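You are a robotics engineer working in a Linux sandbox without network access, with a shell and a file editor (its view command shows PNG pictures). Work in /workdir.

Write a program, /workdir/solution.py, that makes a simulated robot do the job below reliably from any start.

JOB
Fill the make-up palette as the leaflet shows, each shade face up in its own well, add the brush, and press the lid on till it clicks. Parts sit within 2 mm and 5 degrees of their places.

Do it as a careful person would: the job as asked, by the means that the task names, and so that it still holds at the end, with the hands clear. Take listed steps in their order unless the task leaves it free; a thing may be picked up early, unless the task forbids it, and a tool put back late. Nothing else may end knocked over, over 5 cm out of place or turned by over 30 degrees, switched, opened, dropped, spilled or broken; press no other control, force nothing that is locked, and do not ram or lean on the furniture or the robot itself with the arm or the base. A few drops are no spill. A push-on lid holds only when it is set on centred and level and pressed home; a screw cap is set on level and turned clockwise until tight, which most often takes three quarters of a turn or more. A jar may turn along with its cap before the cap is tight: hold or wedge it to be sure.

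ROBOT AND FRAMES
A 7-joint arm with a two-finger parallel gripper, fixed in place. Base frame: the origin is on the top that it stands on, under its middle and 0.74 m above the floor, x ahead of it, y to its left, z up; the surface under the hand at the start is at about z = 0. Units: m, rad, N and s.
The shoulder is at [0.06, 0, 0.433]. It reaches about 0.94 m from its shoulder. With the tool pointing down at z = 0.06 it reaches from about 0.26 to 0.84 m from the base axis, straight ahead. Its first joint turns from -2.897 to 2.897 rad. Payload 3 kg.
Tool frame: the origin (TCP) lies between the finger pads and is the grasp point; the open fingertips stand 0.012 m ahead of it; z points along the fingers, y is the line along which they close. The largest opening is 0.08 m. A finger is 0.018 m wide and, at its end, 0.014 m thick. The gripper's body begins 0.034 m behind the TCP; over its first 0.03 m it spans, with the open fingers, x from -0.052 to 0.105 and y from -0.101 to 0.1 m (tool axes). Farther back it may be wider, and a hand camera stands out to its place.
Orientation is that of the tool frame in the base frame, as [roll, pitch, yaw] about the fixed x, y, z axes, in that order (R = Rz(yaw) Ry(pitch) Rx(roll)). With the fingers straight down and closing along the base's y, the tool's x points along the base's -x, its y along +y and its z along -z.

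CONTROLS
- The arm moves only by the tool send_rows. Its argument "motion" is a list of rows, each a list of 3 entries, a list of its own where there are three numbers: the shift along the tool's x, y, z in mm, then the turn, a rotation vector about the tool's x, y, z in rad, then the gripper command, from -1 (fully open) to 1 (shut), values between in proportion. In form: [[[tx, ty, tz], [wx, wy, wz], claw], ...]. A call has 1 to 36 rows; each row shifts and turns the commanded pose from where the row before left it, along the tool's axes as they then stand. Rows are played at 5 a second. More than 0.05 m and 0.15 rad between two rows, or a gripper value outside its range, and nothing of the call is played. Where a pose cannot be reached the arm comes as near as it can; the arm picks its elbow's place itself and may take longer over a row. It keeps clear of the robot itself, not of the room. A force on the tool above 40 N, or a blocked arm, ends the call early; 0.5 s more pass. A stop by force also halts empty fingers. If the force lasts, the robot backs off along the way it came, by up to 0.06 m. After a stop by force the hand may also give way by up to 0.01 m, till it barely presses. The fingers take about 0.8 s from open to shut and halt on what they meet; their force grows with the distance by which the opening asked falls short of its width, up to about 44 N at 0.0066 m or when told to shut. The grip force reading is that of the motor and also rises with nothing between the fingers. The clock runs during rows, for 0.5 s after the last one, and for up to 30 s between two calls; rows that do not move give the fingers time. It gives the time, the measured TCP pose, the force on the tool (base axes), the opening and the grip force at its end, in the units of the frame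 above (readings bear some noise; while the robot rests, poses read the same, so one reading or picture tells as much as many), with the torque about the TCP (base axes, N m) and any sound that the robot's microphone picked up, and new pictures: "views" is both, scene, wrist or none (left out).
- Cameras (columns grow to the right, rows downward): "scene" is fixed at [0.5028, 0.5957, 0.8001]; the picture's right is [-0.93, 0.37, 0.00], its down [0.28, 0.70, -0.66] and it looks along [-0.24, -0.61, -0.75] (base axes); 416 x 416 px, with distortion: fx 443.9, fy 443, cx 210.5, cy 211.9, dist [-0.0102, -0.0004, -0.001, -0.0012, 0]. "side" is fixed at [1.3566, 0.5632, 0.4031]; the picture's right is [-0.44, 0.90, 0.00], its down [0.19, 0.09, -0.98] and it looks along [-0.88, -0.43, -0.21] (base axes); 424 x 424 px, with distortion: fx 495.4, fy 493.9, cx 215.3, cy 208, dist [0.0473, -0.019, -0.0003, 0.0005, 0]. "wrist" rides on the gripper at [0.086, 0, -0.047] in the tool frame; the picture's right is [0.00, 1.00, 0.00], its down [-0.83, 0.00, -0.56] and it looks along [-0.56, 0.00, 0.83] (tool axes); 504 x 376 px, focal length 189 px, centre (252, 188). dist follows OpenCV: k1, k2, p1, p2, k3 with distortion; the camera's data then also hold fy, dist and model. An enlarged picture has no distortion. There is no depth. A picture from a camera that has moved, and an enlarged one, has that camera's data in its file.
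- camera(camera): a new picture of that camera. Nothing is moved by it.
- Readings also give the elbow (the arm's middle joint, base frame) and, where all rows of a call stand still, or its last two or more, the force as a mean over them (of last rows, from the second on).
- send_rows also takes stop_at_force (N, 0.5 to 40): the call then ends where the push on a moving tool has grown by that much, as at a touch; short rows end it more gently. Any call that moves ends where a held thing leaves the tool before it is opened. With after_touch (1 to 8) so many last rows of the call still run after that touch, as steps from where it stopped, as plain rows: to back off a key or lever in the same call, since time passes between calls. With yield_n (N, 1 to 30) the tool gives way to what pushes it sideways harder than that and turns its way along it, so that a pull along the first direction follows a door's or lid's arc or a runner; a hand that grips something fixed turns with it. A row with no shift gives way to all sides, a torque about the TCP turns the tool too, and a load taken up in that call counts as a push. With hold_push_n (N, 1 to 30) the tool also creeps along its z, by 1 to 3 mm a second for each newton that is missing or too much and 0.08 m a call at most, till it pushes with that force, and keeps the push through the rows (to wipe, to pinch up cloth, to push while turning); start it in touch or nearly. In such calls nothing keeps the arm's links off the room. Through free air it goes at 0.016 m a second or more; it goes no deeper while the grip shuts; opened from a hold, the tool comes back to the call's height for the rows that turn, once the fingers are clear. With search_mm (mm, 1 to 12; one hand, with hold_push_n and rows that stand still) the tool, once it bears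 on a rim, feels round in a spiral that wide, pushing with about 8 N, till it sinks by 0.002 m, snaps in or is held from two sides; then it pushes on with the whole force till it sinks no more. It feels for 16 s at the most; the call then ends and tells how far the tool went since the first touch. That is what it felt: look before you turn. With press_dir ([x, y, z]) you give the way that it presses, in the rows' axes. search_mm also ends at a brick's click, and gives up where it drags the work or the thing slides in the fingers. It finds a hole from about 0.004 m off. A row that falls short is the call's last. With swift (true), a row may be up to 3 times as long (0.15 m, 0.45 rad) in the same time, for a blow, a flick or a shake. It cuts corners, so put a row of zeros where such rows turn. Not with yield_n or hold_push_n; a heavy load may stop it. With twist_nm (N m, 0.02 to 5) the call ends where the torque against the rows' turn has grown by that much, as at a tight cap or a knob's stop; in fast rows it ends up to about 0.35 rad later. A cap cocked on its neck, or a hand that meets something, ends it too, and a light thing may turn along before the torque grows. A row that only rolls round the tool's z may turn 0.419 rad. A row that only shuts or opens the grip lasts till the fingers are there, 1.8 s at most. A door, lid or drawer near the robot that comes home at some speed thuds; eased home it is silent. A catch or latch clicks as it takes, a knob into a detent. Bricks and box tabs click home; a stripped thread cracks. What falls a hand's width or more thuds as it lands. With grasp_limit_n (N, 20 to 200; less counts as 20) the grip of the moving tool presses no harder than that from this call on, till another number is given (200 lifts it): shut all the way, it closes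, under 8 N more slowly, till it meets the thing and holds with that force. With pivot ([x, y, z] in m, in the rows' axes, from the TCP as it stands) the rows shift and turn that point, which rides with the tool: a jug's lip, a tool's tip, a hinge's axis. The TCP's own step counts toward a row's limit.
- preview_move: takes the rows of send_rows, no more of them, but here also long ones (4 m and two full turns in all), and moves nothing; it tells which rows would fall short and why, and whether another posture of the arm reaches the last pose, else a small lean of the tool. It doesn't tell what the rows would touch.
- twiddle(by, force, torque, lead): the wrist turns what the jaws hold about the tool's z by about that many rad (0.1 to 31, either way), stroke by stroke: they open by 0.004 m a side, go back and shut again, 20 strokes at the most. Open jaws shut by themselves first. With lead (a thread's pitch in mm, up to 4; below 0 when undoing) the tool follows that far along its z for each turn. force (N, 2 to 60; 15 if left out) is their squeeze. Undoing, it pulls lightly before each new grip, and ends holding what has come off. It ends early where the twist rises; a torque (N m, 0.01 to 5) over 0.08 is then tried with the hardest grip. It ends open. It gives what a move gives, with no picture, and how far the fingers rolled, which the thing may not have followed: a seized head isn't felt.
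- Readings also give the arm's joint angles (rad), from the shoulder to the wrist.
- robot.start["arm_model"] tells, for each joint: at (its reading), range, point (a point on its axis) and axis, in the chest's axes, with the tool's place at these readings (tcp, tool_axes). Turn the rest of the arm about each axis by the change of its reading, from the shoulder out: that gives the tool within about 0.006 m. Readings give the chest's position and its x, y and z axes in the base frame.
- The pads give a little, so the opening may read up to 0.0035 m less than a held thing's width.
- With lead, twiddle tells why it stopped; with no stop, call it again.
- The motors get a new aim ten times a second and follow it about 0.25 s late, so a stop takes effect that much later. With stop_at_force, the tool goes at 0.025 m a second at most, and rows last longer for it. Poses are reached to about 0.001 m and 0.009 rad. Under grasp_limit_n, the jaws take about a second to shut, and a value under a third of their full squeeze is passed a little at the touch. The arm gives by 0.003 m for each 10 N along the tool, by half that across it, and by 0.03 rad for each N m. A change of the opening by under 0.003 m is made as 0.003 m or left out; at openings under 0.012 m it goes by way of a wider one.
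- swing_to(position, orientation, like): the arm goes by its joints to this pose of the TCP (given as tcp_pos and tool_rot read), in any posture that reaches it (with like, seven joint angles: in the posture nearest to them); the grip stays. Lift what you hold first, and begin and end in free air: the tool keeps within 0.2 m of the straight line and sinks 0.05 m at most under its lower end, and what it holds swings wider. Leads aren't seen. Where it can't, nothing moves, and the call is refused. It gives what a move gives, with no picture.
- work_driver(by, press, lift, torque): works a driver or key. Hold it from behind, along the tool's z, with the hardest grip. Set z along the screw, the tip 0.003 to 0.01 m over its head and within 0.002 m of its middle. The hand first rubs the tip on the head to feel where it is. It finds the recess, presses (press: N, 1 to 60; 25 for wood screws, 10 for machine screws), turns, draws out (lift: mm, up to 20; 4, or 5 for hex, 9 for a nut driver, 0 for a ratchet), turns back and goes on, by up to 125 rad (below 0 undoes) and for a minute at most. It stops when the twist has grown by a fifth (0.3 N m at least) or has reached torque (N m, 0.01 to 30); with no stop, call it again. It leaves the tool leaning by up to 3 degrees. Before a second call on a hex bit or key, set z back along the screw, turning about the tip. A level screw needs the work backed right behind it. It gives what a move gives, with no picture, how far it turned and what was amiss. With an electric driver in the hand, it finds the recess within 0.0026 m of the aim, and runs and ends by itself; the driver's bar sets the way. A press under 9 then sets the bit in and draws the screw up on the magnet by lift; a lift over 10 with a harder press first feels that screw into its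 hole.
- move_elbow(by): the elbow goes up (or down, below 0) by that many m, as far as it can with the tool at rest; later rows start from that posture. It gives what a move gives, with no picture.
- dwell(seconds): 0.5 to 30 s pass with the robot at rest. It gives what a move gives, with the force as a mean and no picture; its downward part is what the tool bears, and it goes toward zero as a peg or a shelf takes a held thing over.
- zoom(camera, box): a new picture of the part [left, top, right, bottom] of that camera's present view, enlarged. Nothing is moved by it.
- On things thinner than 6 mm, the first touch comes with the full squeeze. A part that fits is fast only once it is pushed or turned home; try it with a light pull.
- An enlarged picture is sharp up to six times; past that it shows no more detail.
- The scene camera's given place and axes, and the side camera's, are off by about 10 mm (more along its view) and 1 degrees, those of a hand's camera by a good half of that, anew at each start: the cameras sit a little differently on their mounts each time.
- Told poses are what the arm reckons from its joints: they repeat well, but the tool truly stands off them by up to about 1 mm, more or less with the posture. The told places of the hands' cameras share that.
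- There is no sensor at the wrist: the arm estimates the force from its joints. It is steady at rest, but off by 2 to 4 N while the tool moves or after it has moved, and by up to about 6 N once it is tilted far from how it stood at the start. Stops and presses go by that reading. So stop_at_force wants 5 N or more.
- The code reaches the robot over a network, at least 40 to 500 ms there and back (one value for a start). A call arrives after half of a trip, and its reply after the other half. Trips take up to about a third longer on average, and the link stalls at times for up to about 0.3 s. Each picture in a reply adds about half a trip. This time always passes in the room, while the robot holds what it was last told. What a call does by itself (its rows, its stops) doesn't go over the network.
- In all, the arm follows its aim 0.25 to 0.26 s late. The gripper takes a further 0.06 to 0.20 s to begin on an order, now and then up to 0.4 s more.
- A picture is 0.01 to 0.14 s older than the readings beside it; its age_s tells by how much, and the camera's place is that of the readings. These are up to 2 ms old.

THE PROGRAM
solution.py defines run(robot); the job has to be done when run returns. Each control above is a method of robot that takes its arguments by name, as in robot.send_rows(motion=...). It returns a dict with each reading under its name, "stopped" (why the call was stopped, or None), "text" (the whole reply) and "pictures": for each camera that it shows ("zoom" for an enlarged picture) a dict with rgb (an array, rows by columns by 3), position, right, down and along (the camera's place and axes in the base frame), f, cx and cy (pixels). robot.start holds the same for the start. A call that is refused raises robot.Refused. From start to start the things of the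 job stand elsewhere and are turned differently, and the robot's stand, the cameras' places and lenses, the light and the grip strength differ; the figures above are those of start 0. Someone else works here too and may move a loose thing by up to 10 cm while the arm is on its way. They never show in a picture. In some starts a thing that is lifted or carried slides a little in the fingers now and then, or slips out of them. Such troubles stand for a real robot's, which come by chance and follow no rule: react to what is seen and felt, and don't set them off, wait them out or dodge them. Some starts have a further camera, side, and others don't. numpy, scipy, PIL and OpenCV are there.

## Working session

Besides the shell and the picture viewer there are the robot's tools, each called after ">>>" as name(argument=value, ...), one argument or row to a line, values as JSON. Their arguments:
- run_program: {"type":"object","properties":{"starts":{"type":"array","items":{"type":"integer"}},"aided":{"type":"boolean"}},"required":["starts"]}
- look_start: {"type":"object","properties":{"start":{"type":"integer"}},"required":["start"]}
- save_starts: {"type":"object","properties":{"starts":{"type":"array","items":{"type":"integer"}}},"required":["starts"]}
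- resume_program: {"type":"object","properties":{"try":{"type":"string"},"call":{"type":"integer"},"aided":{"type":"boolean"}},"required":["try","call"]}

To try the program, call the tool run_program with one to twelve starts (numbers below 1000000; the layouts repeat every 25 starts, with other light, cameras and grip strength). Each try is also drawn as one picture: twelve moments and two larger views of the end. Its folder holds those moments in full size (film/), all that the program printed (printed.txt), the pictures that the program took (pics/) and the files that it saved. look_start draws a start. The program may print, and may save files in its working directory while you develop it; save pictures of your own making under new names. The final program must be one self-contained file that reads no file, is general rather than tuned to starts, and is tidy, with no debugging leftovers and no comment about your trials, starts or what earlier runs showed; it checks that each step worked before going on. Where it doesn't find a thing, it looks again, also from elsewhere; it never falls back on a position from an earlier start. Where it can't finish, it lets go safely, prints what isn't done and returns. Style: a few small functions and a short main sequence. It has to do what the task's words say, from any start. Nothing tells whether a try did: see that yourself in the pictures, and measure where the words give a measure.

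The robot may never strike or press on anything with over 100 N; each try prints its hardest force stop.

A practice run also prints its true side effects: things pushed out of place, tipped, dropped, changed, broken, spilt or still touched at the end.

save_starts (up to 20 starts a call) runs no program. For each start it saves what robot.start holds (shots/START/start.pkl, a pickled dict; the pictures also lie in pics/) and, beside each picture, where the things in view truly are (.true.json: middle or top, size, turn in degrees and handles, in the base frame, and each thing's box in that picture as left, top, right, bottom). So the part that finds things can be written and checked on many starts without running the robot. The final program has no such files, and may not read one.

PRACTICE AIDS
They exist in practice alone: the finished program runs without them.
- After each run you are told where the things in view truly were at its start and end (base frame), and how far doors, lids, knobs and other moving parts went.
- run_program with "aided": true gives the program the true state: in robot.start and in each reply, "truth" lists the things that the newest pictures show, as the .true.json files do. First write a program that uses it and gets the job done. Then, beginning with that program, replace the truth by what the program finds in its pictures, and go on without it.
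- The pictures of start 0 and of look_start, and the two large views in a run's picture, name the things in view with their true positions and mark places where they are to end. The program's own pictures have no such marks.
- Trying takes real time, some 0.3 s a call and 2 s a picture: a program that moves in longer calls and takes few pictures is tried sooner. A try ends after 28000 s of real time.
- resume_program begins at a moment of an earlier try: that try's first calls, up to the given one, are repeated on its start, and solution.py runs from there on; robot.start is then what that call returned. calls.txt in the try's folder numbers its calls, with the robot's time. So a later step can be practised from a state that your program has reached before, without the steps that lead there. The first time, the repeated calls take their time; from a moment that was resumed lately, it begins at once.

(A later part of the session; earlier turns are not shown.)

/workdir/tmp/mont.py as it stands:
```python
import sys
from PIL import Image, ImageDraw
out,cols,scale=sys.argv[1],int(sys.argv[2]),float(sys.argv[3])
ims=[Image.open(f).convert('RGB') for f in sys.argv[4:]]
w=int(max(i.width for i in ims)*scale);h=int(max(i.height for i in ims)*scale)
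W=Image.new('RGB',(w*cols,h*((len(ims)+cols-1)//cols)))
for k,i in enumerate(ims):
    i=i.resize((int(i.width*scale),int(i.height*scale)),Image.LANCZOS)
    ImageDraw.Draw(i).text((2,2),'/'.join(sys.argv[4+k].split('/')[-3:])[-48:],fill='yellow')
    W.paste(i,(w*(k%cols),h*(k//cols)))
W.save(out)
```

```bash
mkdir -p /workdir/src; cd /workdir
cat > src/a_core.py <<'E'
"""Fills the make-up palette as its leaflet shows, adds the brush and presses the lid on.

Places are given in the case's frame: origin on the table under the middle of the case,
x toward the brush slot, y toward the leaflet, z up. Units are m and rad.
"""
from dataclasses import dataclass, field, replace
from itertools import product

import cv2
import numpy as np
from scipy.ndimage import map_coordinates
from scipy.optimize import least_squares
from scipy.spatial.transform import Rotation

UP = np.array([0.0, 0.0, 1.0])

# The work place.
BOARD = (-0.365, 0.365, -0.130, 0.210)
BOARD_TOP, CASE_TOP = 0.018, 0.032
CASE = (-0.117, 0.117, -0.074, 0.074)
WELL_RADIUS = 0.0157
LEAFLET_FOOT, LEAFLET_SLOPE, LEAFLET_TOP = 0.222, 1.42, 0.27

# The leaflet's steps in their order, each with the middle of its well.
PLAN = {
    "white": (-0.0875, 0.045), "gold": (-0.0425, 0.045), "orange": (0.0025, 0.045),
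    "pink": (-0.0875, 0.0), "purple": (-0.0425, 0.0), "brown": (0.0025, 0.0),
    "teal": (-0.0875, -0.045), "blue": (-0.0425, -0.045), "black": (0.0025, -0.045),
    "berry": (0.0557, 0.03375), "peach": (0.0557, -0.03375), "brush": (0.09865, 0.0),
}
BLUSHERS = ("berry", "peach")
SQUARE_WELL, SLOT = (0.024, 0.024), (0.00675, 0.0582)

# The robot, in its base frame, and its hand, in the tool frame.
SHOULDER = np.array([0.06, 0.0, 0.433])
FINGERTIP = 0.012
TRAVEL_HEIGHT = 0.11


class Trouble(Exception):
    """A step did not work; the text says why."""


# ---------------------------------------------------------------- geometry

def turn(vector):
    return Rotation.from_rotvec(vector).as_matrix()


def turn_between(start, end):
    """The rotation vector, in the axes of start, that leads to end."""
    return Rotation.from_matrix(start.T @ end).as_rotvec()


def unit(v):
    return v / (np.linalg.norm(v, axis=-1, keepdims=True) + 1e-12)


def tipping(a, b):
    """The shortest rotation vector that takes direction a to direction b."""
    axis = np.cross(a, b)
    if np.linalg.norm(axis) < 1e-9:
        axis = np.array([1e-9, 0.0, 0.0])
    return np.arctan2(np.linalg.norm(axis), a @ b) * axis / np.linalg.norm(axis)


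def wrap(angle, middle=0.0, period=2 * np.pi):
    return middle + (angle - middle + period / 2) % period - period / 2


def heading(v):
    return np.arctan2(v[1], v[0])


def tool_axes(yaw, pitch=0.0, roll=0.0):
    """Fingers down and the camera looking toward yaw; a positive pitch raises the camera."""
    return turn(yaw * UP) @ np.diag([-1.0, 1, -1]) @ turn([0, pitch, 0]) @ turn([roll, 0, 0])


@dataclass
class Pose:
    p: np.ndarray
    R: np.ndarray = field(default_factory=lambda: np.eye(3))

    def __call__(self, points):
        return np.asarray(points) @ self.R.T + self.p

    def __mul__(self, other):
        return Pose(self(other.p), self.R @ other.R)

    @property
    def inverse(self):
        return Pose(-self.R.T @ self.p, self.R.T)

    @property
    def tilt(self):
        return np.arccos(np.clip(self.R[2, 2], -1, 1))

    def moved(self, shift, spin=(0.0, 0.0, 0.0)):
        return Pose(self.p + shift, turn(spin) @ self.R)


def ring(radius, z=0.0, count=48):
    """Points of a circle and their outward directions."""
    a = np.linspace(0, 2 * np.pi, count, endpoint=False)
    out = np.c_[np.cos(a), np.sin(a), 0 * a]
    return out * radius + z * UP, out


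def frame(half_x, half_y, z=0.0, gap=0.003, trim=0.002):
    """Points along the sides of a rectangle and their outward directions."""
    points, out = [], []
    for (across, along), axis, sign in product([(half_x, half_y)], (0, 1), (-1, 1)):
        if axis:
            across, along = along, across
        t = np.linspace(trim - along, along - trim, max(int(2 * along / gap), 4))
        side = np.zeros((len(t), 3))
        side[:, axis], side[:, 1 - axis], side[:, 2] = sign * across, t, z
        points.append(side)
        out.append(np.tile(sign * np.eye(3)[axis], (len(t), 1)))
    return np.vstack(points), np.vstack(out)


def block(x, y, z, gap=1.0):
    """A grid of points that fills the box with these ranges."""
    ticks = [np.linspace(*r, int(abs(r[1] - r[0]) / gap) + 2) for r in (x, y, z)]
    return np.stack(np.meshgrid(*ticks), -1).reshape(-1, 3)


def well_rim(name):
    if name == "brush":
        points, out = frame(*SLOT)
    else:
        points, out = frame(*SQUARE_WELL) if name in BLUSHERS else ring(WELL_RADIUS, count=36)
    return points + [*PLAN[name], CASE_TOP], out


# ---------------------------------------------------------------- pictures

class Picture:
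    """A picture with the pose of its camera (right, down, along)."""

    def __init__(self, data, camera):
        self.rgb, self.camera = data["rgb"], camera
        self.f, self.centre = data["f"], np.array([data["cx"], data["cy"]]) - 0.5
        self.size = np.array(self.rgb.shape[1::-1])
        self.smooth = cv2.GaussianBlur(self.rgb.astype(np.float32), (0, 0), 0.8)

    def project(self, points, camera=None):
        q = (camera or self.camera).inverse(points)
        return self.f * q[..., :2] / np.maximum(q[..., 2:], 1e-3) + self.centre

    def on_plane(self, pixels, z):
        rays = np.insert((np.asarray(pixels) - self.centre) / self.f, 2, 1.0, axis=-1)
        rays = rays @ self.camera.R.T
        return self.camera.p + rays * (z - self.camera.p[2]) / rays[..., 2:]

    def shows(self, pixels, margin=1):
        return np.all((pixels > margin) & (pixels < self.size - 1 - margin), axis=-1)

    def colours(self, pixels):
        at = [pixels[..., 1], pixels[..., 0]]
        return np.stack([map_coordinates(self.smooth[..., k], at, order=1, mode="nearest")
                         for k in range(3)], -1)

    def from_above(self, area, z, step):
        """The plane at height z as a map (columns along x, rows along y), and what is in view."""
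        x, y = np.meshgrid(np.arange(*area[:2], step), np.arange(*area[2:], step))
        pixels = self.project(np.dstack([x, y, 0 * x + z])).astype(np.float32)
        flat = cv2.remap(self.smooth, pixels, None, cv2.INTER_LINEAR, borderMode=cv2.BORDER_REPLICATE)
        return flat, self.shows(pixels)


def told_camera(data):
    axes = np.c_[data["right"], data["down"], data["along"]]
    return Pose(np.array(data["position"], float), Rotation.from_matrix(axes).as_matrix())


def told_tool(reply):
    return Pose(np.array(reply["tcp_pos"]), Rotation.from_euler("xyz", reply["tool_rot"]).as_matrix())


# ---------------------------------------------------------------- the arm

def rows_along(poses, claw):
    return [[list(a.R.T @ (b.p - a.p) * 1000), list(turn_between(a.R, b.R)), float(claw)]
            for a, b in zip(poses, poses[1:])]


def straight(a, b, step=0.04, step_turn=0.13):
    """The poses after a on the straight way to b."""
    spin = turn_between(a.R, b.R)
    count = int(max(np.linalg.norm(b.p - a.p) / step, np.linalg.norm(spin) / step_turn)) + 1
    return [Pose(a.p + (b.p - a.p) * t, a.R @ turn(spin * t)) for t in np.arange(1, count + 1) / count]


def to_polar(pose):
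    """Bearing, radius, height, yaw and lean of a tool pose as seen from the shoulder."""
    offset = pose.p - SHOULDER
    R = turn(-heading(offset) * UP) @ pose.R
    lean = tipping(-UP, R[:, 2])
    yaw = wrap(heading(-(turn(-lean) @ R)[:, 0]), np.pi / 4)
    return np.array([heading(offset), np.hypot(*offset[:2]), pose.p[2], yaw, *lean[:2]])


def from_polar(values):
    bearing, radius, z, yaw, *lean = values
    swing = turn(bearing * UP)
    return Pose(swing @ [radius, 0, z] + [SHOULDER[0], 0, 0], swing @ turn([*lean, 0]) @ tool_axes(yaw))


class Arm:
    """The robot, moved and asked for pictures in the case's frame."""

    def __init__(self, robot):
        self.robot, self.reply, self.claw = robot, robot.start, -1.0
        self.base = Pose(np.zeros(3))
        self.lens = robot.start["pictures"]["wrist"]
        self.told_mount = told_tool(robot.start).inverse * told_camera(self.lens)
        self.mount_error = Pose(np.zeros(3))

    @property
    def pose(self):
        return self.base * told_tool(self.reply)

    @property
    def mount(self):
        return self.told_mount * self.mount_error

    @property
    def opening(self):
        return self.reply["opening"]

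    def follow(self, poses, **options):
        """Moves through the poses; returns why it was stopped, or None."""
        rows = rows_along([self.pose, *poses], self.claw)
        for first in range(0, len(rows), 36):
            self.reply = self.robot.send_rows(motion=rows[first:first + 36], **options)
            if self.reply["stopped"]:
                break
        return self.reply["stopped"]

    def go(self, goal, step=0.03, **options):
        return self.follow(straight(self.pose, goal, step), **options)

    def set_jaws(self, opening, **options):
        self.claw = float(np.clip(1 - opening / 0.04, -1, 1))
        self.reply = self.robot.send_rows(motion=[[[0, 0, 0], [0, 0, 0], self.claw]] * 2, **options)

    def route(self, goal, height=TRAVEL_HEIGHT):
        """The poses of a way to goal that swings round the robot at a safe height or above."""
        ends = [to_polar(self.base.inverse * pose) for pose in (self.pose, goal)]
        raised = [np.array(end) for end in ends]
        if np.linalg.norm(goal.p - self.pose.p) + 0.1 * abs(ends[0][3] - ends[1][3]) > 0.03:
            for values in raised:
                values[1:3] = np.clip(values[1], 0.27, 0.73), max(values[2], height)
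        stops, poses = [ends[0], *raised, ends[1]], []
        for a, b in zip(stops, stops[1:]):
            d = np.abs(b - a)
            shift = np.linalg.norm([d[0] * max(a[1], b[1]), d[1], d[2]])
            spin = np.hypot(abs((b - a)[[0, 3]].sum()), np.hypot(*d[4:]) + d[0] * np.hypot(*a[4:]))
            count = int(np.ceil(max(shift / 0.04, spin / 0.115) - 1e-6))
            poses += [self.base * from_polar(a + (b - a) * (k + 1) / count) for k in range(count)]
        return poses or [goal]

    def can_follow(self, poses):
        stride = len(poses) // 34 + 1
        kept = poses[::-1][::stride][::-1]
        reply = self.robot.preview_move(motion=rows_along([self.pose, *kept], self.claw))
        return "fall short" not in reply["text"]

    def picture(self, at=None, zoom=1.0):
        """A picture by the hand's camera, enlarged round the point at."""
        if at is None:
            data = self.robot.camera(camera="wrist")["pictures"]["wrist"]
        else:
            whole = Picture(self.lens, self.pose * self.mount)
            half = whole.size / zoom / 2
            middle = np.clip(whole.project(at), half, whole.size - half)
            box = [float(v) for v in (*(middle - half), *(middle + half))]
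            data = self.robot.zoom(camera="wrist", box=box)["pictures"]["zoom"]
        return Picture(data, self.base * told_camera(data) * self.mount_error)


E
cat > src/b_case.py <<'E'
# ---------------------------------------------------------------- edges

def edge_offsets(picture, points, tangents, outward, reach, rising=False):
    """Finds the edge across each model point: its pixel, the normal there and its strength."""
    pixels = picture.project(points)
    along = unit(picture.project(points + 1e-4 * tangents) - pixels)
    normals = along[:, ::-1] * [-1, 1]
    side = np.sum(normals * (picture.project(points + 1e-4 * outward) - pixels), axis=1)
    normals *= np.where(side < 0, -1, 1)[:, None]
    steps = np.arange(-reach - 0.5, reach + 0.51, 0.25)
    profile = picture.colours(pixels[:, None] + steps[:, None] * normals[:, None])
    slope = profile[:, 4:] - profile[:, :-4]
    slope = slope.mean(2) if rising else np.linalg.norm(slope, axis=2) / np.sqrt(3)
    peak = slope.argmax(1)
    weights = np.maximum(slope - 0.7 * slope.max(1, keepdims=True), 0)
    weights *= np.abs(np.arange(slope.shape[1]) - peak[:, None]) <= 4
    offset = weights @ steps[2:-2] / (weights.sum(1) + 1e-9)
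    good = (peak > 0) & (peak < slope.shape[1] - 1) & picture.shows(pixels, reach + 1)
    return pixels + offset[:, None] * normals, normals, np.where(good, slope.max(1), 0)


def case_rims(names=PLAN):
    points, outward = (np.vstack(part) for part in zip(*map(well_rim, names)))
    return points, np.cross(UP, outward), outward


# ---------------------------------------------------------------- the case

def case_pattern(yaw, step):
    """The case from above: 1 on its top, 0 in its wells, and a mask of its outline."""
    half = int(0.14 / step)
    pattern, mask = np.zeros((2, 2 * half + 1, 2 * half + 1), np.float32)

    def fill(image, points, value):
        corners = (points @ turn(yaw * UP).T)[:, :2] / step + half
        cv2.fillConvexPoly(image, cv2.convexHull(np.int32(corners * 16)), value, shift=4)

    for image in (pattern, mask):
        fill(image, block(CASE[:2], CASE[2:], (0, 0)) * 0.96, 1)
    for name in PLAN:
        fill(pattern, well_rim(name)[0], 0)
    return pattern, mask


def detail(image, step):
    """The shading of an image without what is wider than a well."""
    return image - cv2.GaussianBlur(image, (0, 0), 0.005 / step)


def spot_case(picture):
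    """The best match of the wells' pattern in a picture: its score and the case's pose."""
    area, step = (-0.1, 0.8, -0.7, 0.7), 0.002
    flat, seen = picture.from_above(area, CASE_TOP, step)
    shading = np.clip(detail(np.log(flat.mean(2) + 10), step), -0.1, 0.1) * seen
    matches = []
    for yaw in np.radians(np.arange(0, 360, 3)):
        pattern, mask = case_pattern(yaw, step)
        pattern = detail(cv2.GaussianBlur(pattern + 1 - mask, (0, 0), 1), step)
        scores = cv2.matchTemplate(shading, pattern, cv2.TM_CCORR) / np.abs(pattern).sum() * 10
        _, score, _, corner = cv2.minMaxLoc(scores)
        middle = (np.array(corner) + len(pattern) // 2) * step + area[::2]
        matches.append((score, Pose(np.array([*middle, 0.0]), turn(yaw * UP))))
    return max(matches, key=lambda match: match[0])


def calibrate(arm, pictures):
    """Fits the case's pose and the camera's mount to pictures of the wells from several sides."""
    points, tangents, outward = case_rims()
    told = [arm.base.inverse * picture.camera * arm.mount_error.inverse for picture in pictures]
    base, error = arm.base, arm.mount_error

    def cameras(x):
        new_base = Pose(np.array([x[0], x[1], 0]), turn(x[2] * UP)) * base
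        new_error = error * Pose(x[3:6], turn(x[6:9]))
        return new_base, new_error, [(new_base * camera * new_error).moved(own[:3], own[3:])
                                     for camera, own in zip(told, x[9:].reshape(-1, 6))]

    def misses(x):
        return np.concatenate([np.sum((picture.project(points, camera) - found) * normals, 1)[strength > 1.5]
                               for picture, camera, (found, normals, strength)
                               in zip(pictures, cameras(x)[2], edges)])

    x = np.zeros(9 + 6 * len(pictures))
    spread = np.r_[[0.1] * 3, [0.02] * 6, ([0.0004] * 3 + [0.001] * 3) * len(pictures)]
    for reach in (12, 8, 5, 2.5, 2):
        for picture, camera in zip(pictures, cameras(x)[2]):
            picture.camera = camera
        edges = [edge_offsets(picture, points, tangents, outward, reach, True) for picture in pictures]
        x = least_squares(lambda x: np.r_[misses(x), 0.5 * x / spread], x, loss="soft_l1",
                          f_scale=0.5, x_scale=1e-3, max_nfev=25).x
    share = np.sum(np.abs(misses(x)) < 0.6) / (len(points) * len(pictures))
    log('calib', share, np.median(np.abs(misses(x))), (x[:9] * 1e3).round(1), (x[9:].reshape(-1, 6) * 1e3).round(1).tolist())
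    if share > 0.5:
        arm.base, arm.mount_error, _ = cameras(x)
    return share > 0.5


def view_poses(arm, at, distance, yaws, pitches):
    """Tool poses that aim the camera at a point; yaws count from the robot's outward direction."""
    bearing = heading(at - arm.base(SHOULDER))
    for yaw, pitch in product(yaws, pitches):
        R = tool_axes(bearing + yaw, pitch)
        yield Pose(at - R @ arm.mount(distance * UP), R)


def visit(arm, poses):
    """Goes to the first of the poses that the arm can reach; tells whether there was one."""
    for pose in poses:
        route = arm.route(pose)
        if arm.can_follow(route):
            return not arm.follow(route)
    return False


def find_case(arm):
    """Finds the case, makes its frame the arm's frame and calibrates the hand's camera on it."""
    arm.go(arm.pose.moved(0.04 * UP))
    middle = CASE_TOP * UP
    for bearing, radius in ((0, 0.32), (0.8, 0.32), (-0.8, 0.32), (0, 0.45)):
        arm.base = Pose(np.zeros(3))
        visit(arm, [from_polar([bearing, radius, 0.38, 0, 0, 0.3])])
        score, case = spot_case(arm.picture())
        log('spot', score, case.p, heading(case.R[:, 0]))
        if score < 0.25:
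            continue
        arm.base, pictures = case.inverse, []
        for yaws in ((0, 0.3), (-1.2, -0.9, -0.6), (1.2, 0.9, 0.6), (2.6, 2.2, 3.0)):
            if visit(arm, view_poses(arm, middle, 0.25, yaws, (0.55, 0.3, 0.7, 0.0))):
                pictures.append(arm.picture(middle, 2))
        if len(pictures) >= 3 and calibrate(arm, pictures):
            return
    raise Trouble("the case was not found")


E
cat > src/dev.py <<'E'
import pickle as _pk, time as _time
_LOG = open('log.txt', 'w')
def log(*a):
    print(*[np.round(v, 4).tolist() if isinstance(v, (np.ndarray, float)) else v for v in a], file=_LOG, flush=True)
_n = [0]
TAG = ['']
_pic = Arm.picture
def _picture(self, at=None, zoom=1.0):
    p = _pic(self, at, zoom)
    _n[0] += 1
    p.id = _n[0]
    _pk.dump(dict(rgb=p.rgb, f=p.f, cx=p.centre[0] + .5, cy=p.centre[1] + .5, cam=(p.camera.p, p.camera.R), base=(self.base.p, self.base.R),
                  tool=(self.pose.p, self.pose.R), mount=(self.mount.p, self.mount.R), opening=self.opening, at=at, tag=TAG[0],
                  truth=self.reply.get('truth'), joints=self.reply['joint angles']), open(f'p{_n[0]:03d}.pkl', 'wb'))
    log(f'  [pic {_n[0]}]', TAG[0], 't', self.reply['t'])
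    return p
Arm.picture = _picture

E
cat > tmp/col1.py <<'E'
def run(robot):
    arm = Arm(robot)
    T={t['name']:t for t in robot.start['truth']}
    find_case(arm)
    c=arm.base.inverse; log('case',c.p,np.degrees(heading(c.R[:,0])), T.get('empty palette case',{}).get('centre'))
    TAG[0]='survey'
    for X in (0.28,0.0,-0.28):
        at=np.array([X,0.02,0.02])
        ok=visit(arm, view_poses(arm, at, 0.42, (0,0.4,-0.4), (0.55,0.3,0.7)))
        log('survey',ok,arm.reply['joint angles'])
        r=robot.camera(camera='wrist'); T.update({t['name']:t for t in r['truth']})
        arm.picture(at,1.6)
    _pk.dump(T,open('truth.pkl','wb'))
    k=0
    for n,t in T.items():
        odd=t.get('tilt',0)>3 or any(w in n for w in ('white','lid','brush','peach'))
        if 'leaflet' in n or 'board' in n or 'case' in n: continue
        k+=1
        at=arm.base(t['centre']); TAG[0]=n
        for yaws in ([(0,-0.5,0.5,3.14),(1.5,1.0,2.0,2.6,3.14,0.5)] if odd else [(0,-0.5,0.5,3.14)] if k%3==0 else []):
            d=0.25 if 'lid' in n else 0.19
            ok=visit(arm, (q for q in view_poses(arm, at, d, yaws, (0.0,0.3,0.55,-0.3)) if q.p[1]<0.2))
            log(n,ok,arm.reply['joint angles'])
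            if ok: arm.picture(at,1.5 if 'lid' in n else 3 if 'brush' in n else 5)
E
cat src/a_core.py src/b_case.py src/dev.py tmp/col1.py > solution.py; python3 -c "import solution"
```

```text
(no output)
```

>>> run_program(
  starts=[5,17],
  aided=true,
)

```text
start 5: the program ran to its end; ended at 77 s after 62 calls; force stops 0; side effects: none; picture: runs/008_start5/film.png
truly, at the start (base frame, m): white eyeshadow pan middle [0.435, -0.121, 0.015], turned -180.0 degrees; gold eyeshadow pan middle [0.584, -0.411, 0.024], turned -97.0 degrees; orange eyeshadow pan middle [0.763, -0.267, 0.024], turned -39.0 degrees; pink eyeshadow pan middle [0.785, -0.35, 0.006], turned -32.0 degrees; purple eyeshadow pan middle [0.694, -0.168, 0.024], turned -177.0 degrees; brown eyeshadow pan middle [0.587, -0.101, 0.006], turned 67.0 degrees; teal eyeshadow pan middle [0.786, -0.161, 0.006], turned -17.0 degrees; blue eyeshadow pan middle [0.522, -0.114, 0.006], turned 14.0 degrees; black eyeshadow pan middle [0.671, -0.318, 0.024], turned -32.0 degrees; berry blusher pan middle [0.13, -0.191, 0.023], turned 178.0 degrees; peach blusher pan middle [0.026, -0.257, 0.018], turned 90.0 degrees; small eyeshadow brush middle [0.522, -0.421, 0.024], turned -78.0 degrees; clear palette lid middle [0.157, -0.396, 0.036], turned 180.0 degrees; empty palette case middle [0.4, -0.266, 0.025], turned 180.0 degrees; palette work board middle [0.4, -0.306, 0.013], turned 180.0 degrees
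truly, at the end (base frame, m): white eyeshadow pan middle [0.435, -0.121, 0.015], turned -180.0 degrees; gold eyeshadow pan middle [0.584, -0.411, 0.024], turned -97.0 degrees; orange eyeshadow pan middle [0.763, -0.267, 0.024], turned -39.0 degrees; pink eyeshadow pan middle [0.785, -0.35, 0.006], turned -32.0 degrees; purple eyeshadow pan middle [0.694, -0.168, 0.024], turned -177.0 degrees; brown eyeshadow pan middle [0.587, -0.101, 0.006], turned 67.0 degrees; teal eyeshadow pan middle [0.786, -0.161, 0.006], turned -17.0 degrees; blue eyeshadow pan middle [0.522, -0.114, 0.006], turned 14.0 degrees; black eyeshadow pan middle [0.671, -0.318, 0.024], turned -32.0 degrees; berry blusher pan middle [0.13, -0.191, 0.023], turned 178.0 degrees; peach blusher pan middle [0.026, -0.257, 0.018], turned 90.0 degrees; small eyeshadow brush middle [0.522, -0.421, 0.024], turned -78.0 degrees; clear palette lid middle [0.157, -0.396, 0.036], turned 180.0 degrees; palette leaflet middle [0.391, -0.596, 0.133], turned -180.0 degrees; palette work board middle [0.4, -0.306, 0.013], turned 180.0 degrees; empty palette case middle [0.4, -0.266, 0.025], turned 180.0 degrees

start 17: the program ran to its end; ended at 101 s after 76 calls; force stops 0; side effects: none; picture: runs/008_start17/film.png
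truly, at the start (base frame, m): white eyeshadow pan middle [0.28, 0.102, 0.015], turned -20.0 degrees; gold eyeshadow pan middle [0.489, -0.067, 0.024], turned -175.0 degrees; orange eyeshadow pan middle [0.321, 0.142, 0.015], turned 142.0 degrees; pink eyeshadow pan middle [0.535, 0.105, 0.024], turned -148.0 degrees; purple eyeshadow pan middle [0.328, 0.052, 0.024], turned 27.0 degrees; brown eyeshadow pan middle [0.443, 0.132, 0.024], turned -46.0 degrees; teal eyeshadow pan middle [0.369, 0.223, 0.005], turned -162.0 degrees; blue eyeshadow pan middle [0.187, 0.05, 0.006], turned -50.0 degrees; black eyeshadow pan middle [0.552, -0.019, 0.024], turned 51.0 degrees; berry blusher pan middle [0.015, -0.255, 0.023], turned -137.0 degrees; peach blusher pan middle [0.071, -0.199, 0.023], turned -134.0 degrees; small eyeshadow brush middle [0.4, -0.218, 0.024], turned -149.0 degrees; clear palette lid middle [0.114, -0.395, 0.036], turned -134.0 degrees; empty palette case middle [0.259, -0.117, 0.025], turned -135.0 degrees; palette work board middle [0.287, -0.146, 0.013], turned -135.0 degrees; purple pyjama shorts middle [0.654, 0.315, 0.034], its own corners (two of the hem, then the upper outer ends) [[0.63, 0.355, 0.001], [0.544, 0.257, 0.001], [0.619, 0.184, 0.006], [0.742, 0.271, 0.002]], the middle of its top edge [0.615, 0.248, 0.001], 18% lying open
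truly, at the end (base frame, m): white eyeshadow pan middle [0.28, 0.102, 0.015], turned -20.0 degrees; gold eyeshadow pan middle [0.489, -0.067, 0.024], turned -175.0 degrees; orange eyeshadow pan middle [0.321, 0.142, 0.015], turned 142.0 degrees; pink eyeshadow pan middle [0.535, 0.105, 0.024], turned -148.0 degrees; purple eyeshadow pan middle [0.328, 0.052, 0.024], turned 27.0 degrees; brown eyeshadow pan middle [0.443, 0.132, 0.024], turned -46.0 degrees; teal eyeshadow pan middle [0.369, 0.223, 0.005], turned -162.0 degrees; blue eyeshadow pan middle [0.187, 0.05, 0.006], turned -50.0 degrees; black eyeshadow pan middle [0.552, -0.019, 0.024], turned 51.0 degrees; berry blusher pan middle [0.015, -0.255, 0.023], turned -137.0 degrees; peach blusher pan middle [0.071, -0.199, 0.023], turned -134.0 degrees; small eyeshadow brush middle [0.4, -0.218, 0.024], turned -149.0 degrees; clear palette lid middle [0.114, -0.395, 0.036], turned -134.0 degrees; palette work board middle [0.287, -0.146, 0.013], turned -135.0 degrees; empty palette case middle [0.259, -0.117, 0.025], turned -135.0 degrees; palette leaflet middle [0.488, -0.347, 0.133], turned -135.0 degrees
```

```bash
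cd /workdir; ls runs; cat runs/*start17/log.txt | cut -c1-250 | grep -v pic; grep -E 'calib|spot|case' runs/*start5/log.txt
```

```text
003_start9
004_start0
005_start0
006_start0
007_start0
008_start17
008_start5
spot 0.5377 [0.262, -0.11, 0.0] -2.3562
calib 0.6138 0.1634 [-7.5, -0.4, 23.3, 1.6, -5.6, -5.7, -7.5, -12.9, 22.0] [[2.1, 0.0, 4.2, -1.0, -0.1, 0.1], [-21.3, -0.0, -20.1, -0.1, -114.9, -1.2], [-2.1, 0.7, 4.4, 0.3, -2.1, 0.0], [10.5, -0.6, -0.5, -6.3, -0.3, 10.0]]
case [0.2568, -0.1155, 0.0] -136.3332 [0.259, -0.117, 0.025]
survey True [-2.861, -0.459, 1.264, 2.389, 0.33, 1.485, -0.333]
survey True [-1.686, -0.798, 1.105, 2.608, 0.485, 1.58, -0.534]
survey True [-1.7, -0.689, 1.682, 2.039, 0.508, 1.639, -0.466]
white eyeshadow pan True [-1.126, -0.55, 2.124, 2.96, 1.841, 0.48, -1.237]
white eyeshadow pan True [-1.093, -0.686, 2.054, 2.939, 1.808, 0.611, -2.717]
orange eyeshadow pan True [-1.171, -0.62, 2.126, 2.834, 1.656, 0.517, -1.112]
orange eyeshadow pan True [-1.185, -0.696, 2.07, 2.806, 1.635, 0.607, -2.655]
brown eyeshadow pan True [-1.41, -0.857, 2.021, 2.576, 1.463, 0.749, -0.948]
teal eyeshadow pan True [-1.18, -0.789, 2.142, 2.616, 1.532, 0.634, -1.023]
teal eyeshadow pan True [-1.262, -0.799, 2.143, 2.576, 1.503, 0.656, -2.555]
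black eyeshadow pan True [-1.902, -1.063, 1.995, 2.314, 1.426, 0.935, -0.876]
peach blusher pan True [-2.698, -1.349, 1.915, 2.916, 1.62, 1.456, -0.913]
peach blusher pan True [-2.506, -0.824, 2.114, 3.032, 1.623, 0.597, -2.046]
small eyeshadow brush True [-2.3, -0.867, 2.018, 2.58, 1.475, 0.763, -0.958]
small eyeshadow brush True [-2.409, -0.826, 2.056, 2.543, 1.421, 0.717, -2.485]
clear palette lid True [-2.817, -0.93, 1.691, 2.758, 1.403, 0.934, -0.897]
clear palette lid True [-2.859, -1.073, 1.775, 2.601, 1.169, 0.867, -2.135]
spot 0.3818 [0.406, -0.27, 0.0] 3.1416
calib 0.6455 0.1117 [-16.7, -1.4, -7.7, -5.7, -3.2, -5.3, 2.6, 11.2, -3.4] [[4.4, 0.2, 5.0, -0.1, -3.1, -0.7], [-4.9, 6.0, -2.5, 5.8, -38.9, 1.9], [11.5, -0.2, 5.0, 0.2, -2.7, -0.5], [-10.9, -0.8, -19.7, -0.1, -122.3, 0.1]]
case [0.3893, -0.2715, 0.0] -179.5605 [0.4, -0.266, 0.025]
```

```bash
cd /workdir; cat > tmp/pm.py <<'E'
import sys,pickle,glob
from PIL import Image, ImageDraw
# pm.py out cols scale dir:ids ...
out,cols,scale=sys.argv[1],int(sys.argv[2]),float(sys.argv[3])
ims=[]
for a in sys.argv[4:]:
    d,ids=a.split(':'); d=sorted(glob.glob(f'/workdir/runs/{d}'))[-1]
    for r in ids.split(','):
        r=[int(v) for v in r.split('-')]
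        for i in range(r[0],r[-1]+1):
            try: p=pickle.load(open(f'{d}/p{i:03d}.pkl','rb'))
            except FileNotFoundError: continue
            im=Image.fromarray(p['rgb']); im=im.resize((int(im.width*scale),int(im.height*scale)),Image.LANCZOS)
            ImageDraw.Draw(im).text((2,2),f"{d.split('/')[-1]} {i} {p['tag']}",fill='yellow'); ims.append(im)
w,h=ims[0].size
W=Image.new('RGB',(w*cols,h*((len(ims)+cols-1)//cols)))
for k,i in enumerate(ims): W.paste(i,(w*(k%cols),h*(k//cols)))
W.save(out)
E
python3 tmp/pm.py tmp/m.png 4 0.8 008_start17:6-24 008_start5:9
```

```text
(no output)
```

View /workdir/tmp/m.png

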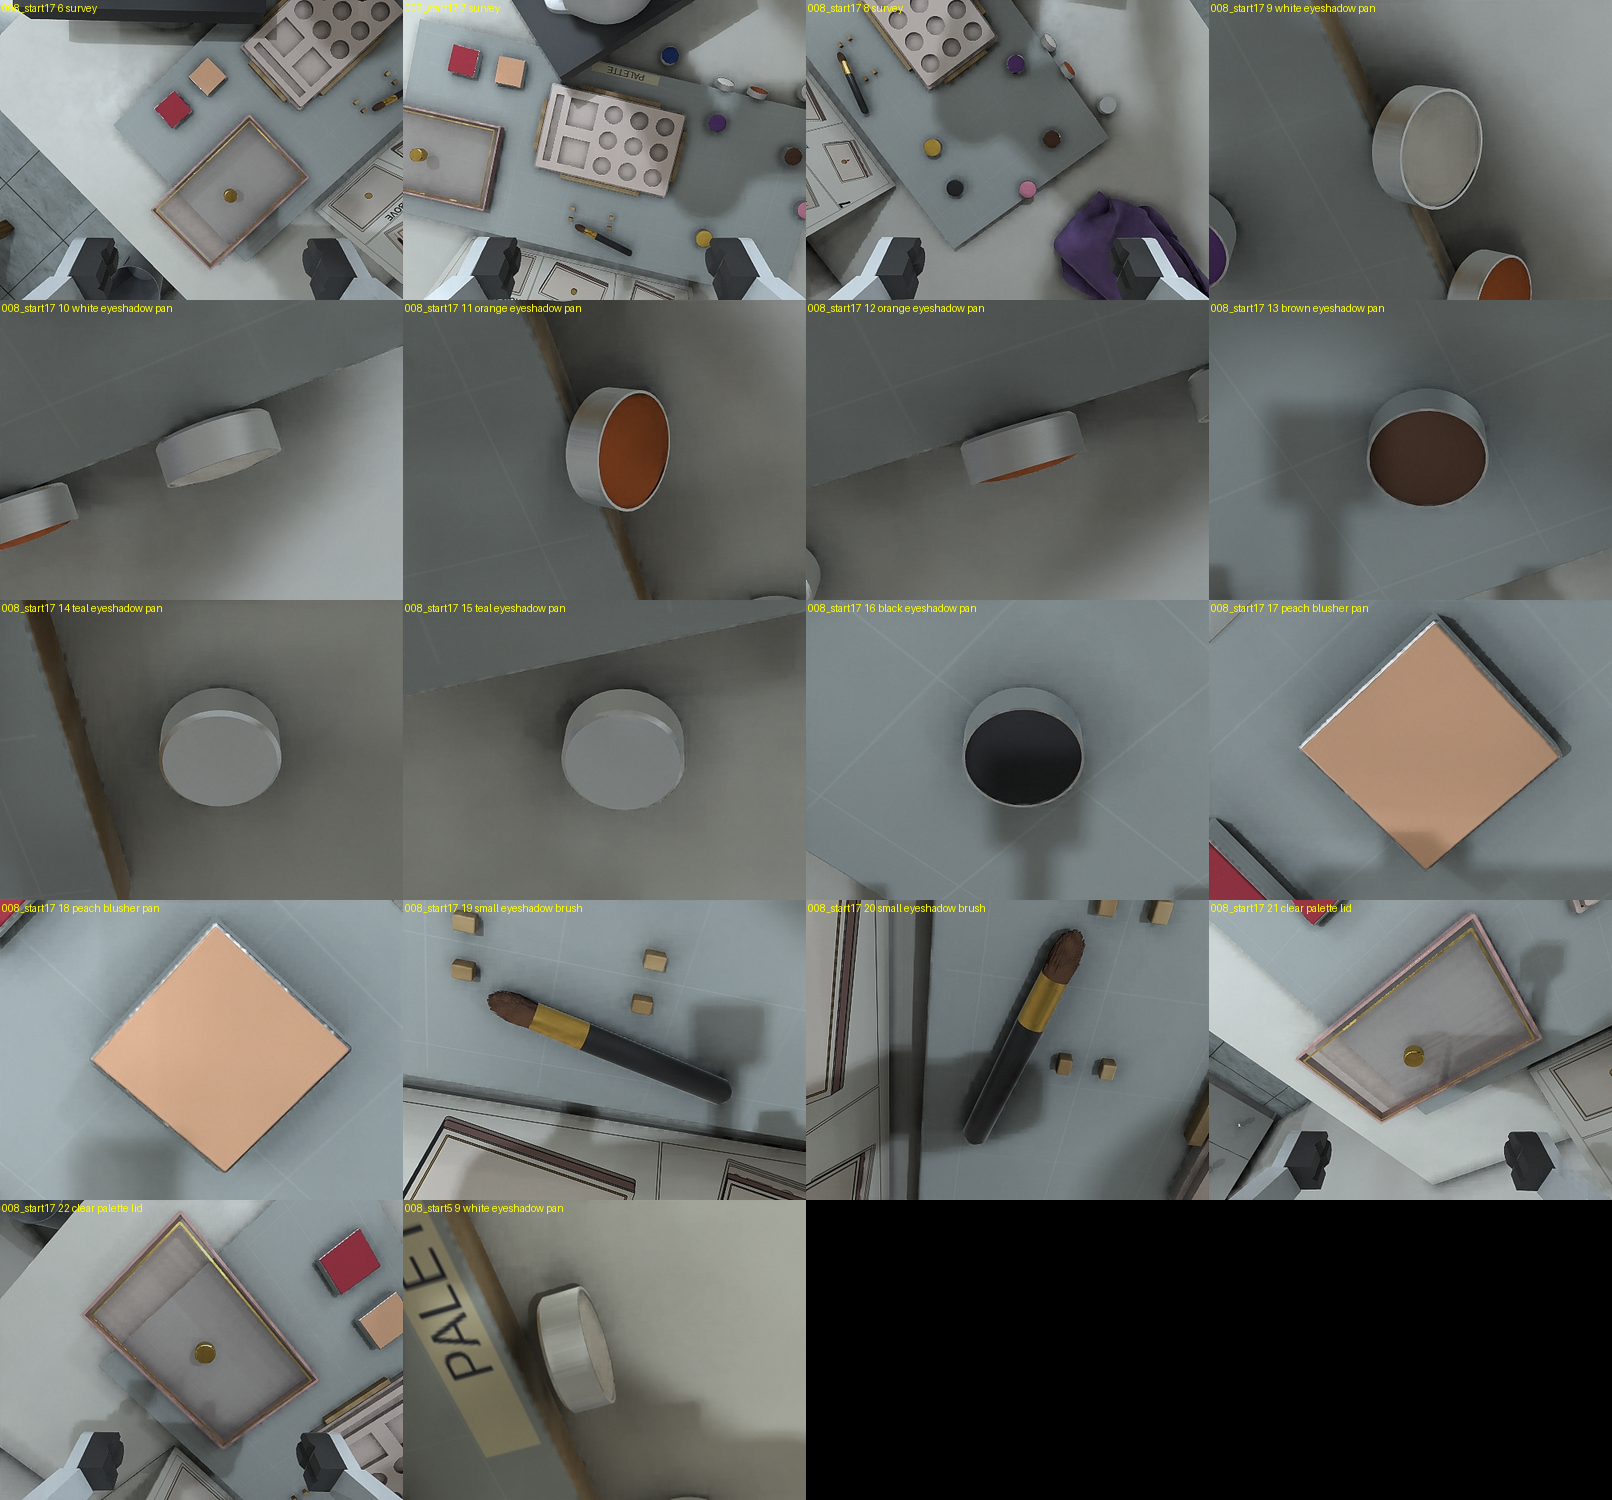

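```bash
cd /workdir; cat > src/b_case.py <<'E'
# ---------------------------------------------------------------- finding outlines in pictures
# An outline is a function of the eye's place in a thing's own frame. It gives the points of the
# edges that are seen from there and their directions.

def edge_maps(picture, area, z, step):
    """For each of twelve directions, a map of how clearly an edge crosses it in the plane at z."""
    flat, seen = picture.from_above(area, z, step)
    flat = cv2.GaussianBlur(np.log(flat + 25), (0, 0), 0.7)
    dx, dy = (cv2.Sobel(flat, cv2.CV_32F, *order, scale=1 / 8) for order in ((1, 0), (0, 1)))
    slopes = [np.linalg.norm(np.cos(a) * dx + np.sin(a) * dy, axis=2) for a in np.arange(12) * np.pi / 12]
    clear = [np.maximum(slopes[k] - 1.5 * slopes[k - 6], 0) * seen for k in range(12)]
    return [np.float32(c / (c + 0.025)) for c in clear]


def match(picture, outline, poses, reach, step):
    """Slides the outline of each pose over the level plane, by up to reach.

    Gives a map of the best scores and a function that gives the pose behind a cell of that map."""
    middle = np.mean([pose.p for pose in poses], axis=0)
    shapes = []
    for pose in poses:
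        points, tangents = outline(pose.inverse(picture.camera.p))
        a, b = (picture.on_plane(picture.project(pose(q)), middle[2]) for q in (points, points + 1e-4 * tangents))
        direction = np.round(heading((b - a).T) / np.pi * 12 + 6).astype(int) % 12
        shapes.append(np.c_[np.round((a - middle)[:, :2] / step).astype(int), direction])
    slide, pad = int(reach / step), min(max(np.abs(shape[:, :2]).max() for shape in shapes), 400)
    half = (slide + pad) * step
    maps = edge_maps(picture, (middle[0] - half, middle[0] + half + step / 2,
                               middle[1] - half, middle[1] + half + step / 2), middle[2], step)
    scores = np.zeros((len(poses), 2 * slide + 1, 2 * slide + 1), np.float32)
    for score, shape in zip(scores, shapes):
        for x, y, direction in np.clip(shape, -pad, pad) + [pad, pad, 0]:
            score += maps[direction][y:y + 2 * slide + 1, x:x + 2 * slide + 1]
        score /= len(shape)
    return scores, lambda k, row, column: poses[k].moved(np.array([column - slide, row - slide, 0]) * step)


def best_matches(picture, outline, poses, reach, step, count=1):
    """The best places of the count poses that match best, each with its score."""
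    scores, pose_at = match(picture, outline, poses, reach, step)
    order = np.argsort(-scores.max((1, 2)))[:count]
    return [(scores[k].max(), pose_at(k, *np.unravel_index(scores[k].argmax(), scores[k].shape))) for k in order]


def find_edges(picture, points, tangents, reach):
    """Looks across each point for the strongest edge: its pixel, the normal there, its strength."""
    pixels = picture.project(points)
    normals = unit(picture.project(points + 1e-4 * tangents) - pixels)[:, ::-1] * [-1, 1]
    reach = max(reach * picture.f / np.linalg.norm(points.mean(0) - picture.camera.p), 1.5)
    steps = np.arange(-reach - 0.5, reach + 0.51, 0.25)
    profile = picture.colours(pixels[:, None] + steps[:, None] * normals[:, None])
    slope = np.linalg.norm(profile[:, 4:] - profile[:, :-4], axis=2) / np.sqrt(3)
    peak = slope.argmax(1)
    weights = np.maximum(slope - 0.7 * slope.max(1, keepdims=True), 0)
    weights *= np.abs(np.arange(slope.shape[1]) - peak[:, None]) <= 4
    offsets = weights @ steps[2:-2] / (weights.sum(1) + 1e-9)
    inside = (peak > 0) & (peak < slope.shape[1] - 1)
    return pixels + offsets[:, None] * normals, normals, slope.max(1) * inside


def fit(pictures, outline, start, spread, reaches):
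    """Fits a pose to the edges near its outline; spread is how far its six values may be off.

    Gives the pose and how well the edges bear it out, from 0 to 1."""
    x, support = np.zeros(6), 0.0
    for reach in reaches:
        pose, seen = start.moved(x[:3], x[3:]), []
        for picture in pictures:
            points, tangents = outline(pose.inverse(picture.camera.p))
            free = picture.shows(picture.project(pose(points)), 3)
            if free.sum() < 8:
                return pose, 0.0
            points, tangents = points[free], tangents[free]
            seen.append((picture, points, *find_edges(picture, pose(points), tangents @ pose.R.T, reach)))

        def misses(x):
            pose = start.moved(x[:3], x[3:])
            return np.concatenate([np.sum((picture.project(pose(points)) - found) * normals, 1)
                                   for picture, points, found, normals, _ in seen])

        strength = np.concatenate([view[-1] for view in seen])
        trust = strength ** 2 / (strength ** 2 + 9)
        for scale in (np.inf, 2.0, 1.0, 0.6, 0.6) if reach == reaches[0] else (1.0, 0.6, 0.6):
            miss = misses(x)
            slopes = np.transpose([(misses(x + d) - miss) / 1e-6 for d in np.eye(6) * 1e-6])
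            weight = trust / (1 + (miss / scale) ** 2)
            prior = 1 / np.square(spread)
            x = x - np.linalg.solve(slopes.T * weight @ slopes + np.diag(prior), slopes.T @ (weight * miss) + prior * x)
        support = np.mean(trust / (1 + (misses(x) / 0.8) ** 4))
    return start.moved(x[:3], x[3:]), support


def fixed_outline(*pieces):
    """An outline that looks the same from everywhere, from pairs of points and outward directions."""
    points, outward = (np.vstack(part) for part in zip(*pieces))
    return lambda eye: (points, np.cross(UP, outward))


def level_poses(at, yaws):
    return [Pose(np.array(at, float), turn(yaw * UP)) for yaw in yaws]


# ---------------------------------------------------------------- the case

def case_outline(names=PLAN):
    """The rims of these wells, about the middle of the case's top."""
    return fixed_outline(*[(points - CASE_TOP * UP, out) for points, out in map(well_rim, names)])


def calibrate(arm, pictures):
    """Fits the case's pose and the camera's mount to pictures of the wells from several sides."""
    outline, top = case_outline(), Pose(CASE_TOP * UP)
    points, views = outline(None)[0][::5], []
    for picture in pictures:
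        _, rough = best_matches(picture, outline, level_poses(top.p, np.arange(-0.09, 0.1, 0.015)), 0.035, 0.0015)[0]
        case, support = fit([picture], outline, rough, [0.01] * 3 + [0.03] * 3, (0.004, 0.003, 0.002, 0.001, 0.001))
        log('view', _, support, case.p)
        if support > 0.5:
            told = arm.base.inverse * picture.camera * arm.mount_error.inverse
            views.append((picture, told, picture.project(case(points))))
    if len(views) < 3:
        return False

    def corrected(x):
        return Pose(np.array([x[0], x[1], 0]), turn(x[2] * UP)) * arm.base, Pose(x[3:6], turn(x[6:9]))

    def misses(x):
        base, error = corrected(x)
        out = [picture.project(top(points), (base * told * error).moved(own[:3], own[3:])) - pixels
               for (picture, told, pixels), own in zip(views, x[9:].reshape(-1, 6))]
        return np.r_[np.ravel(out) / 0.3, x / spread]

    spread = np.r_[[0.1] * 3, [0.01] * 3, [0.015] * 3, ([0.0004] * 3 + [0.001] * 3) * len(views)]
    x = least_squares(misses, 0 * spread, x_scale=1e-3).x
    log('calib', (x[:9] * 1e3).round(1), (x[9:].reshape(-1, 6) * 1e3).round(1).tolist())
    arm.base, arm.mount_error = corrected(x)
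    return True


def view_poses(arm, at, distance, yaws, pitches):
    """Tool poses that aim the camera at a point; yaws count from the robot's outward direction."""
    bearing = heading(at - arm.base(SHOULDER))
    for yaw, pitch in product(yaws, pitches):
        R = tool_axes(bearing + yaw, pitch)
        yield Pose(at - R @ arm.mount(distance * UP), R)


def visit(arm, poses):
    """Goes to the first of the poses that the arm can reach; tells whether there was one."""
    for pose in poses:
        route = arm.route(pose)
        if arm.can_follow(route):
            return not arm.follow(route)
    return False


def find_case(arm):
    """Finds the case, makes its frame the arm's frame and calibrates the hand's camera on it."""
    arm.go(arm.pose.moved(0.04 * UP))
    middle = CASE_TOP * UP
    for bearing in (0.0, 0.8, -0.8, 1.5, -1.5):
        arm.base = Pose(np.zeros(3))
        visit(arm, [from_polar([bearing, 0.36, 0.36, 0, 0, 0.4])])
        ahead = turn(bearing * UP) @ [0.35, 0, CASE_TOP]
        score, case = best_matches(arm.picture(), case_outline(),
                                   level_poses(ahead, np.radians(range(0, 360, 3))), 0.45, 0.003)[0]
        log('spot', score, case.p, heading(case.R[:, 0]))
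        if score < 0.3:
            continue
        arm.base, pictures = case.moved(-middle).inverse, []
        for yaws in ((-1.2, -0.9, -0.6), (0, 0.3), (1.2, 0.9, 0.6), (2.6, 2.2, 3.0)):
            if visit(arm, view_poses(arm, middle, 0.26, yaws, (0.55, 0.3, 0.7, 0.0))):
                pictures.append(arm.picture(middle, 1.7))
        if calibrate(arm, pictures):
            return
    raise Trouble("the case was not found")


E
cat > tmp/off.py <<'E'
import sys,glob,pickle,time,importlib.util,os
import numpy as np
from PIL import Image, ImageDraw
src=''.join(open(f).read() for f in sorted(glob.glob('/workdir/src/[a-z]_*.py')))
exec(compile(src,'sol','exec'),globals())
def log(*a): print(*[np.round(v, 4).tolist() if isinstance(v, (np.ndarray, float,np.floating)) else v for v in a])
def load(d,i):
    if not os.path.isdir(d): d=sorted(glob.glob(f'/workdir/runs/{d}'))[-1]
    r=pickle.load(open(f'{d}/p{i:03d}.pkl','rb')); p=Picture(r,Pose(*r['cam'])); p.r=r; p.base=Pose(*r['base']); p.tool=Pose(*r['tool']); p.tag=r['tag']; return p
def draw(p,items,scale=1,crop=None):
    im=Image.fromarray(p.rgb).resize((int(504*scale),int(376*scale)),Image.BICUBIC); D=ImageDraw.Draw(im)
    for it in items:
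        outline,pose,col=it[:3]
        pts=outline(pose.inverse(p.camera.p))[0]
        for u,v in (p.project(pose(pts))+.5)*scale: D.ellipse([u-.7,v-.7,u+.7,v+.7],fill=col)
        if len(it)>3: D.text(tuple((p.project(pose.p)+.5)*scale+[8,8]),it[3],fill=col)
    return im if crop is None else im.crop([int(c*scale) for c in crop])
def sheet(ims,cols,out='/workdir/tmp/m.png'):
    w=max(i.width for i in ims);h=max(i.height for i in ims)
    W=Image.new('RGB',(w*cols,h*((len(ims)+cols-1)//cols)))
    for k,i in enumerate(ims): W.paste(i,(w*(k%cols),h*(k//cols)))
    W.save(out)
E
cd tmp; python3 -c "
from off import *
class A: pass
for d in ('008_start17','008_start5'):
    p=load(d,1); t=time.time()
    print(best_matches(p,case_outline(),level_poses([.35,0,CASE_TOP], np.radians(range(0, 360, 3))), 0.45, 0.003,3),time.time()-t)
    P=[load(d,i) for i in (2,3,4,5)]; a=A(); a.base=P[0].base; a.mount_error=Pose(np.zeros(3))
    print(calibrate(a,P),a.base.inverse.p,np.degrees(heading(a.base.inverse.R[:,0])),time.time()-t)
" | grep -v '^ '
```

```text
[(np.float32(0.7434049), Pose(p=array([ 0.26 , -0.111,  0.032]), R=array([[-0.70710678,  0.70710678,  0.        ],
view 0.6531999707221985 0.4057 [0.0034, 0.0036, 0.0337]
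view 0.6491000056266785 0.4404 [0.0073, 0.0081, 0.0314]
view 0.6557000279426575 0.9807 [0.005, -0.002, 0.0222]
view 0.6793000102043152 0.9601 [0.0105, -0.0063, 0.0257]
False [ 0.262 -0.11   0.   ] -135.0 1.512091875076294
[(np.float32(0.66251117), Pose(p=array([ 0.407, -0.27 ,  0.032]), R=array([[-1.0000000e+00, -1.2246468e-16,  0.0000000e+00],
view 0.6592000126838684 0.9771 [0.0065, 0.0016, 0.0219]
view 0.6625000238418579 0.9733 [0.0114, -0.0012, 0.022]
view 0.6506999731063843 0.4071 [0.0035, -0.0029, 0.034]
view 0.6809999942779541 0.428 [0.0063, -0.0093, 0.0319]
False [ 0.406 -0.27   0.   ] 180.0 1.5646817684173584
```

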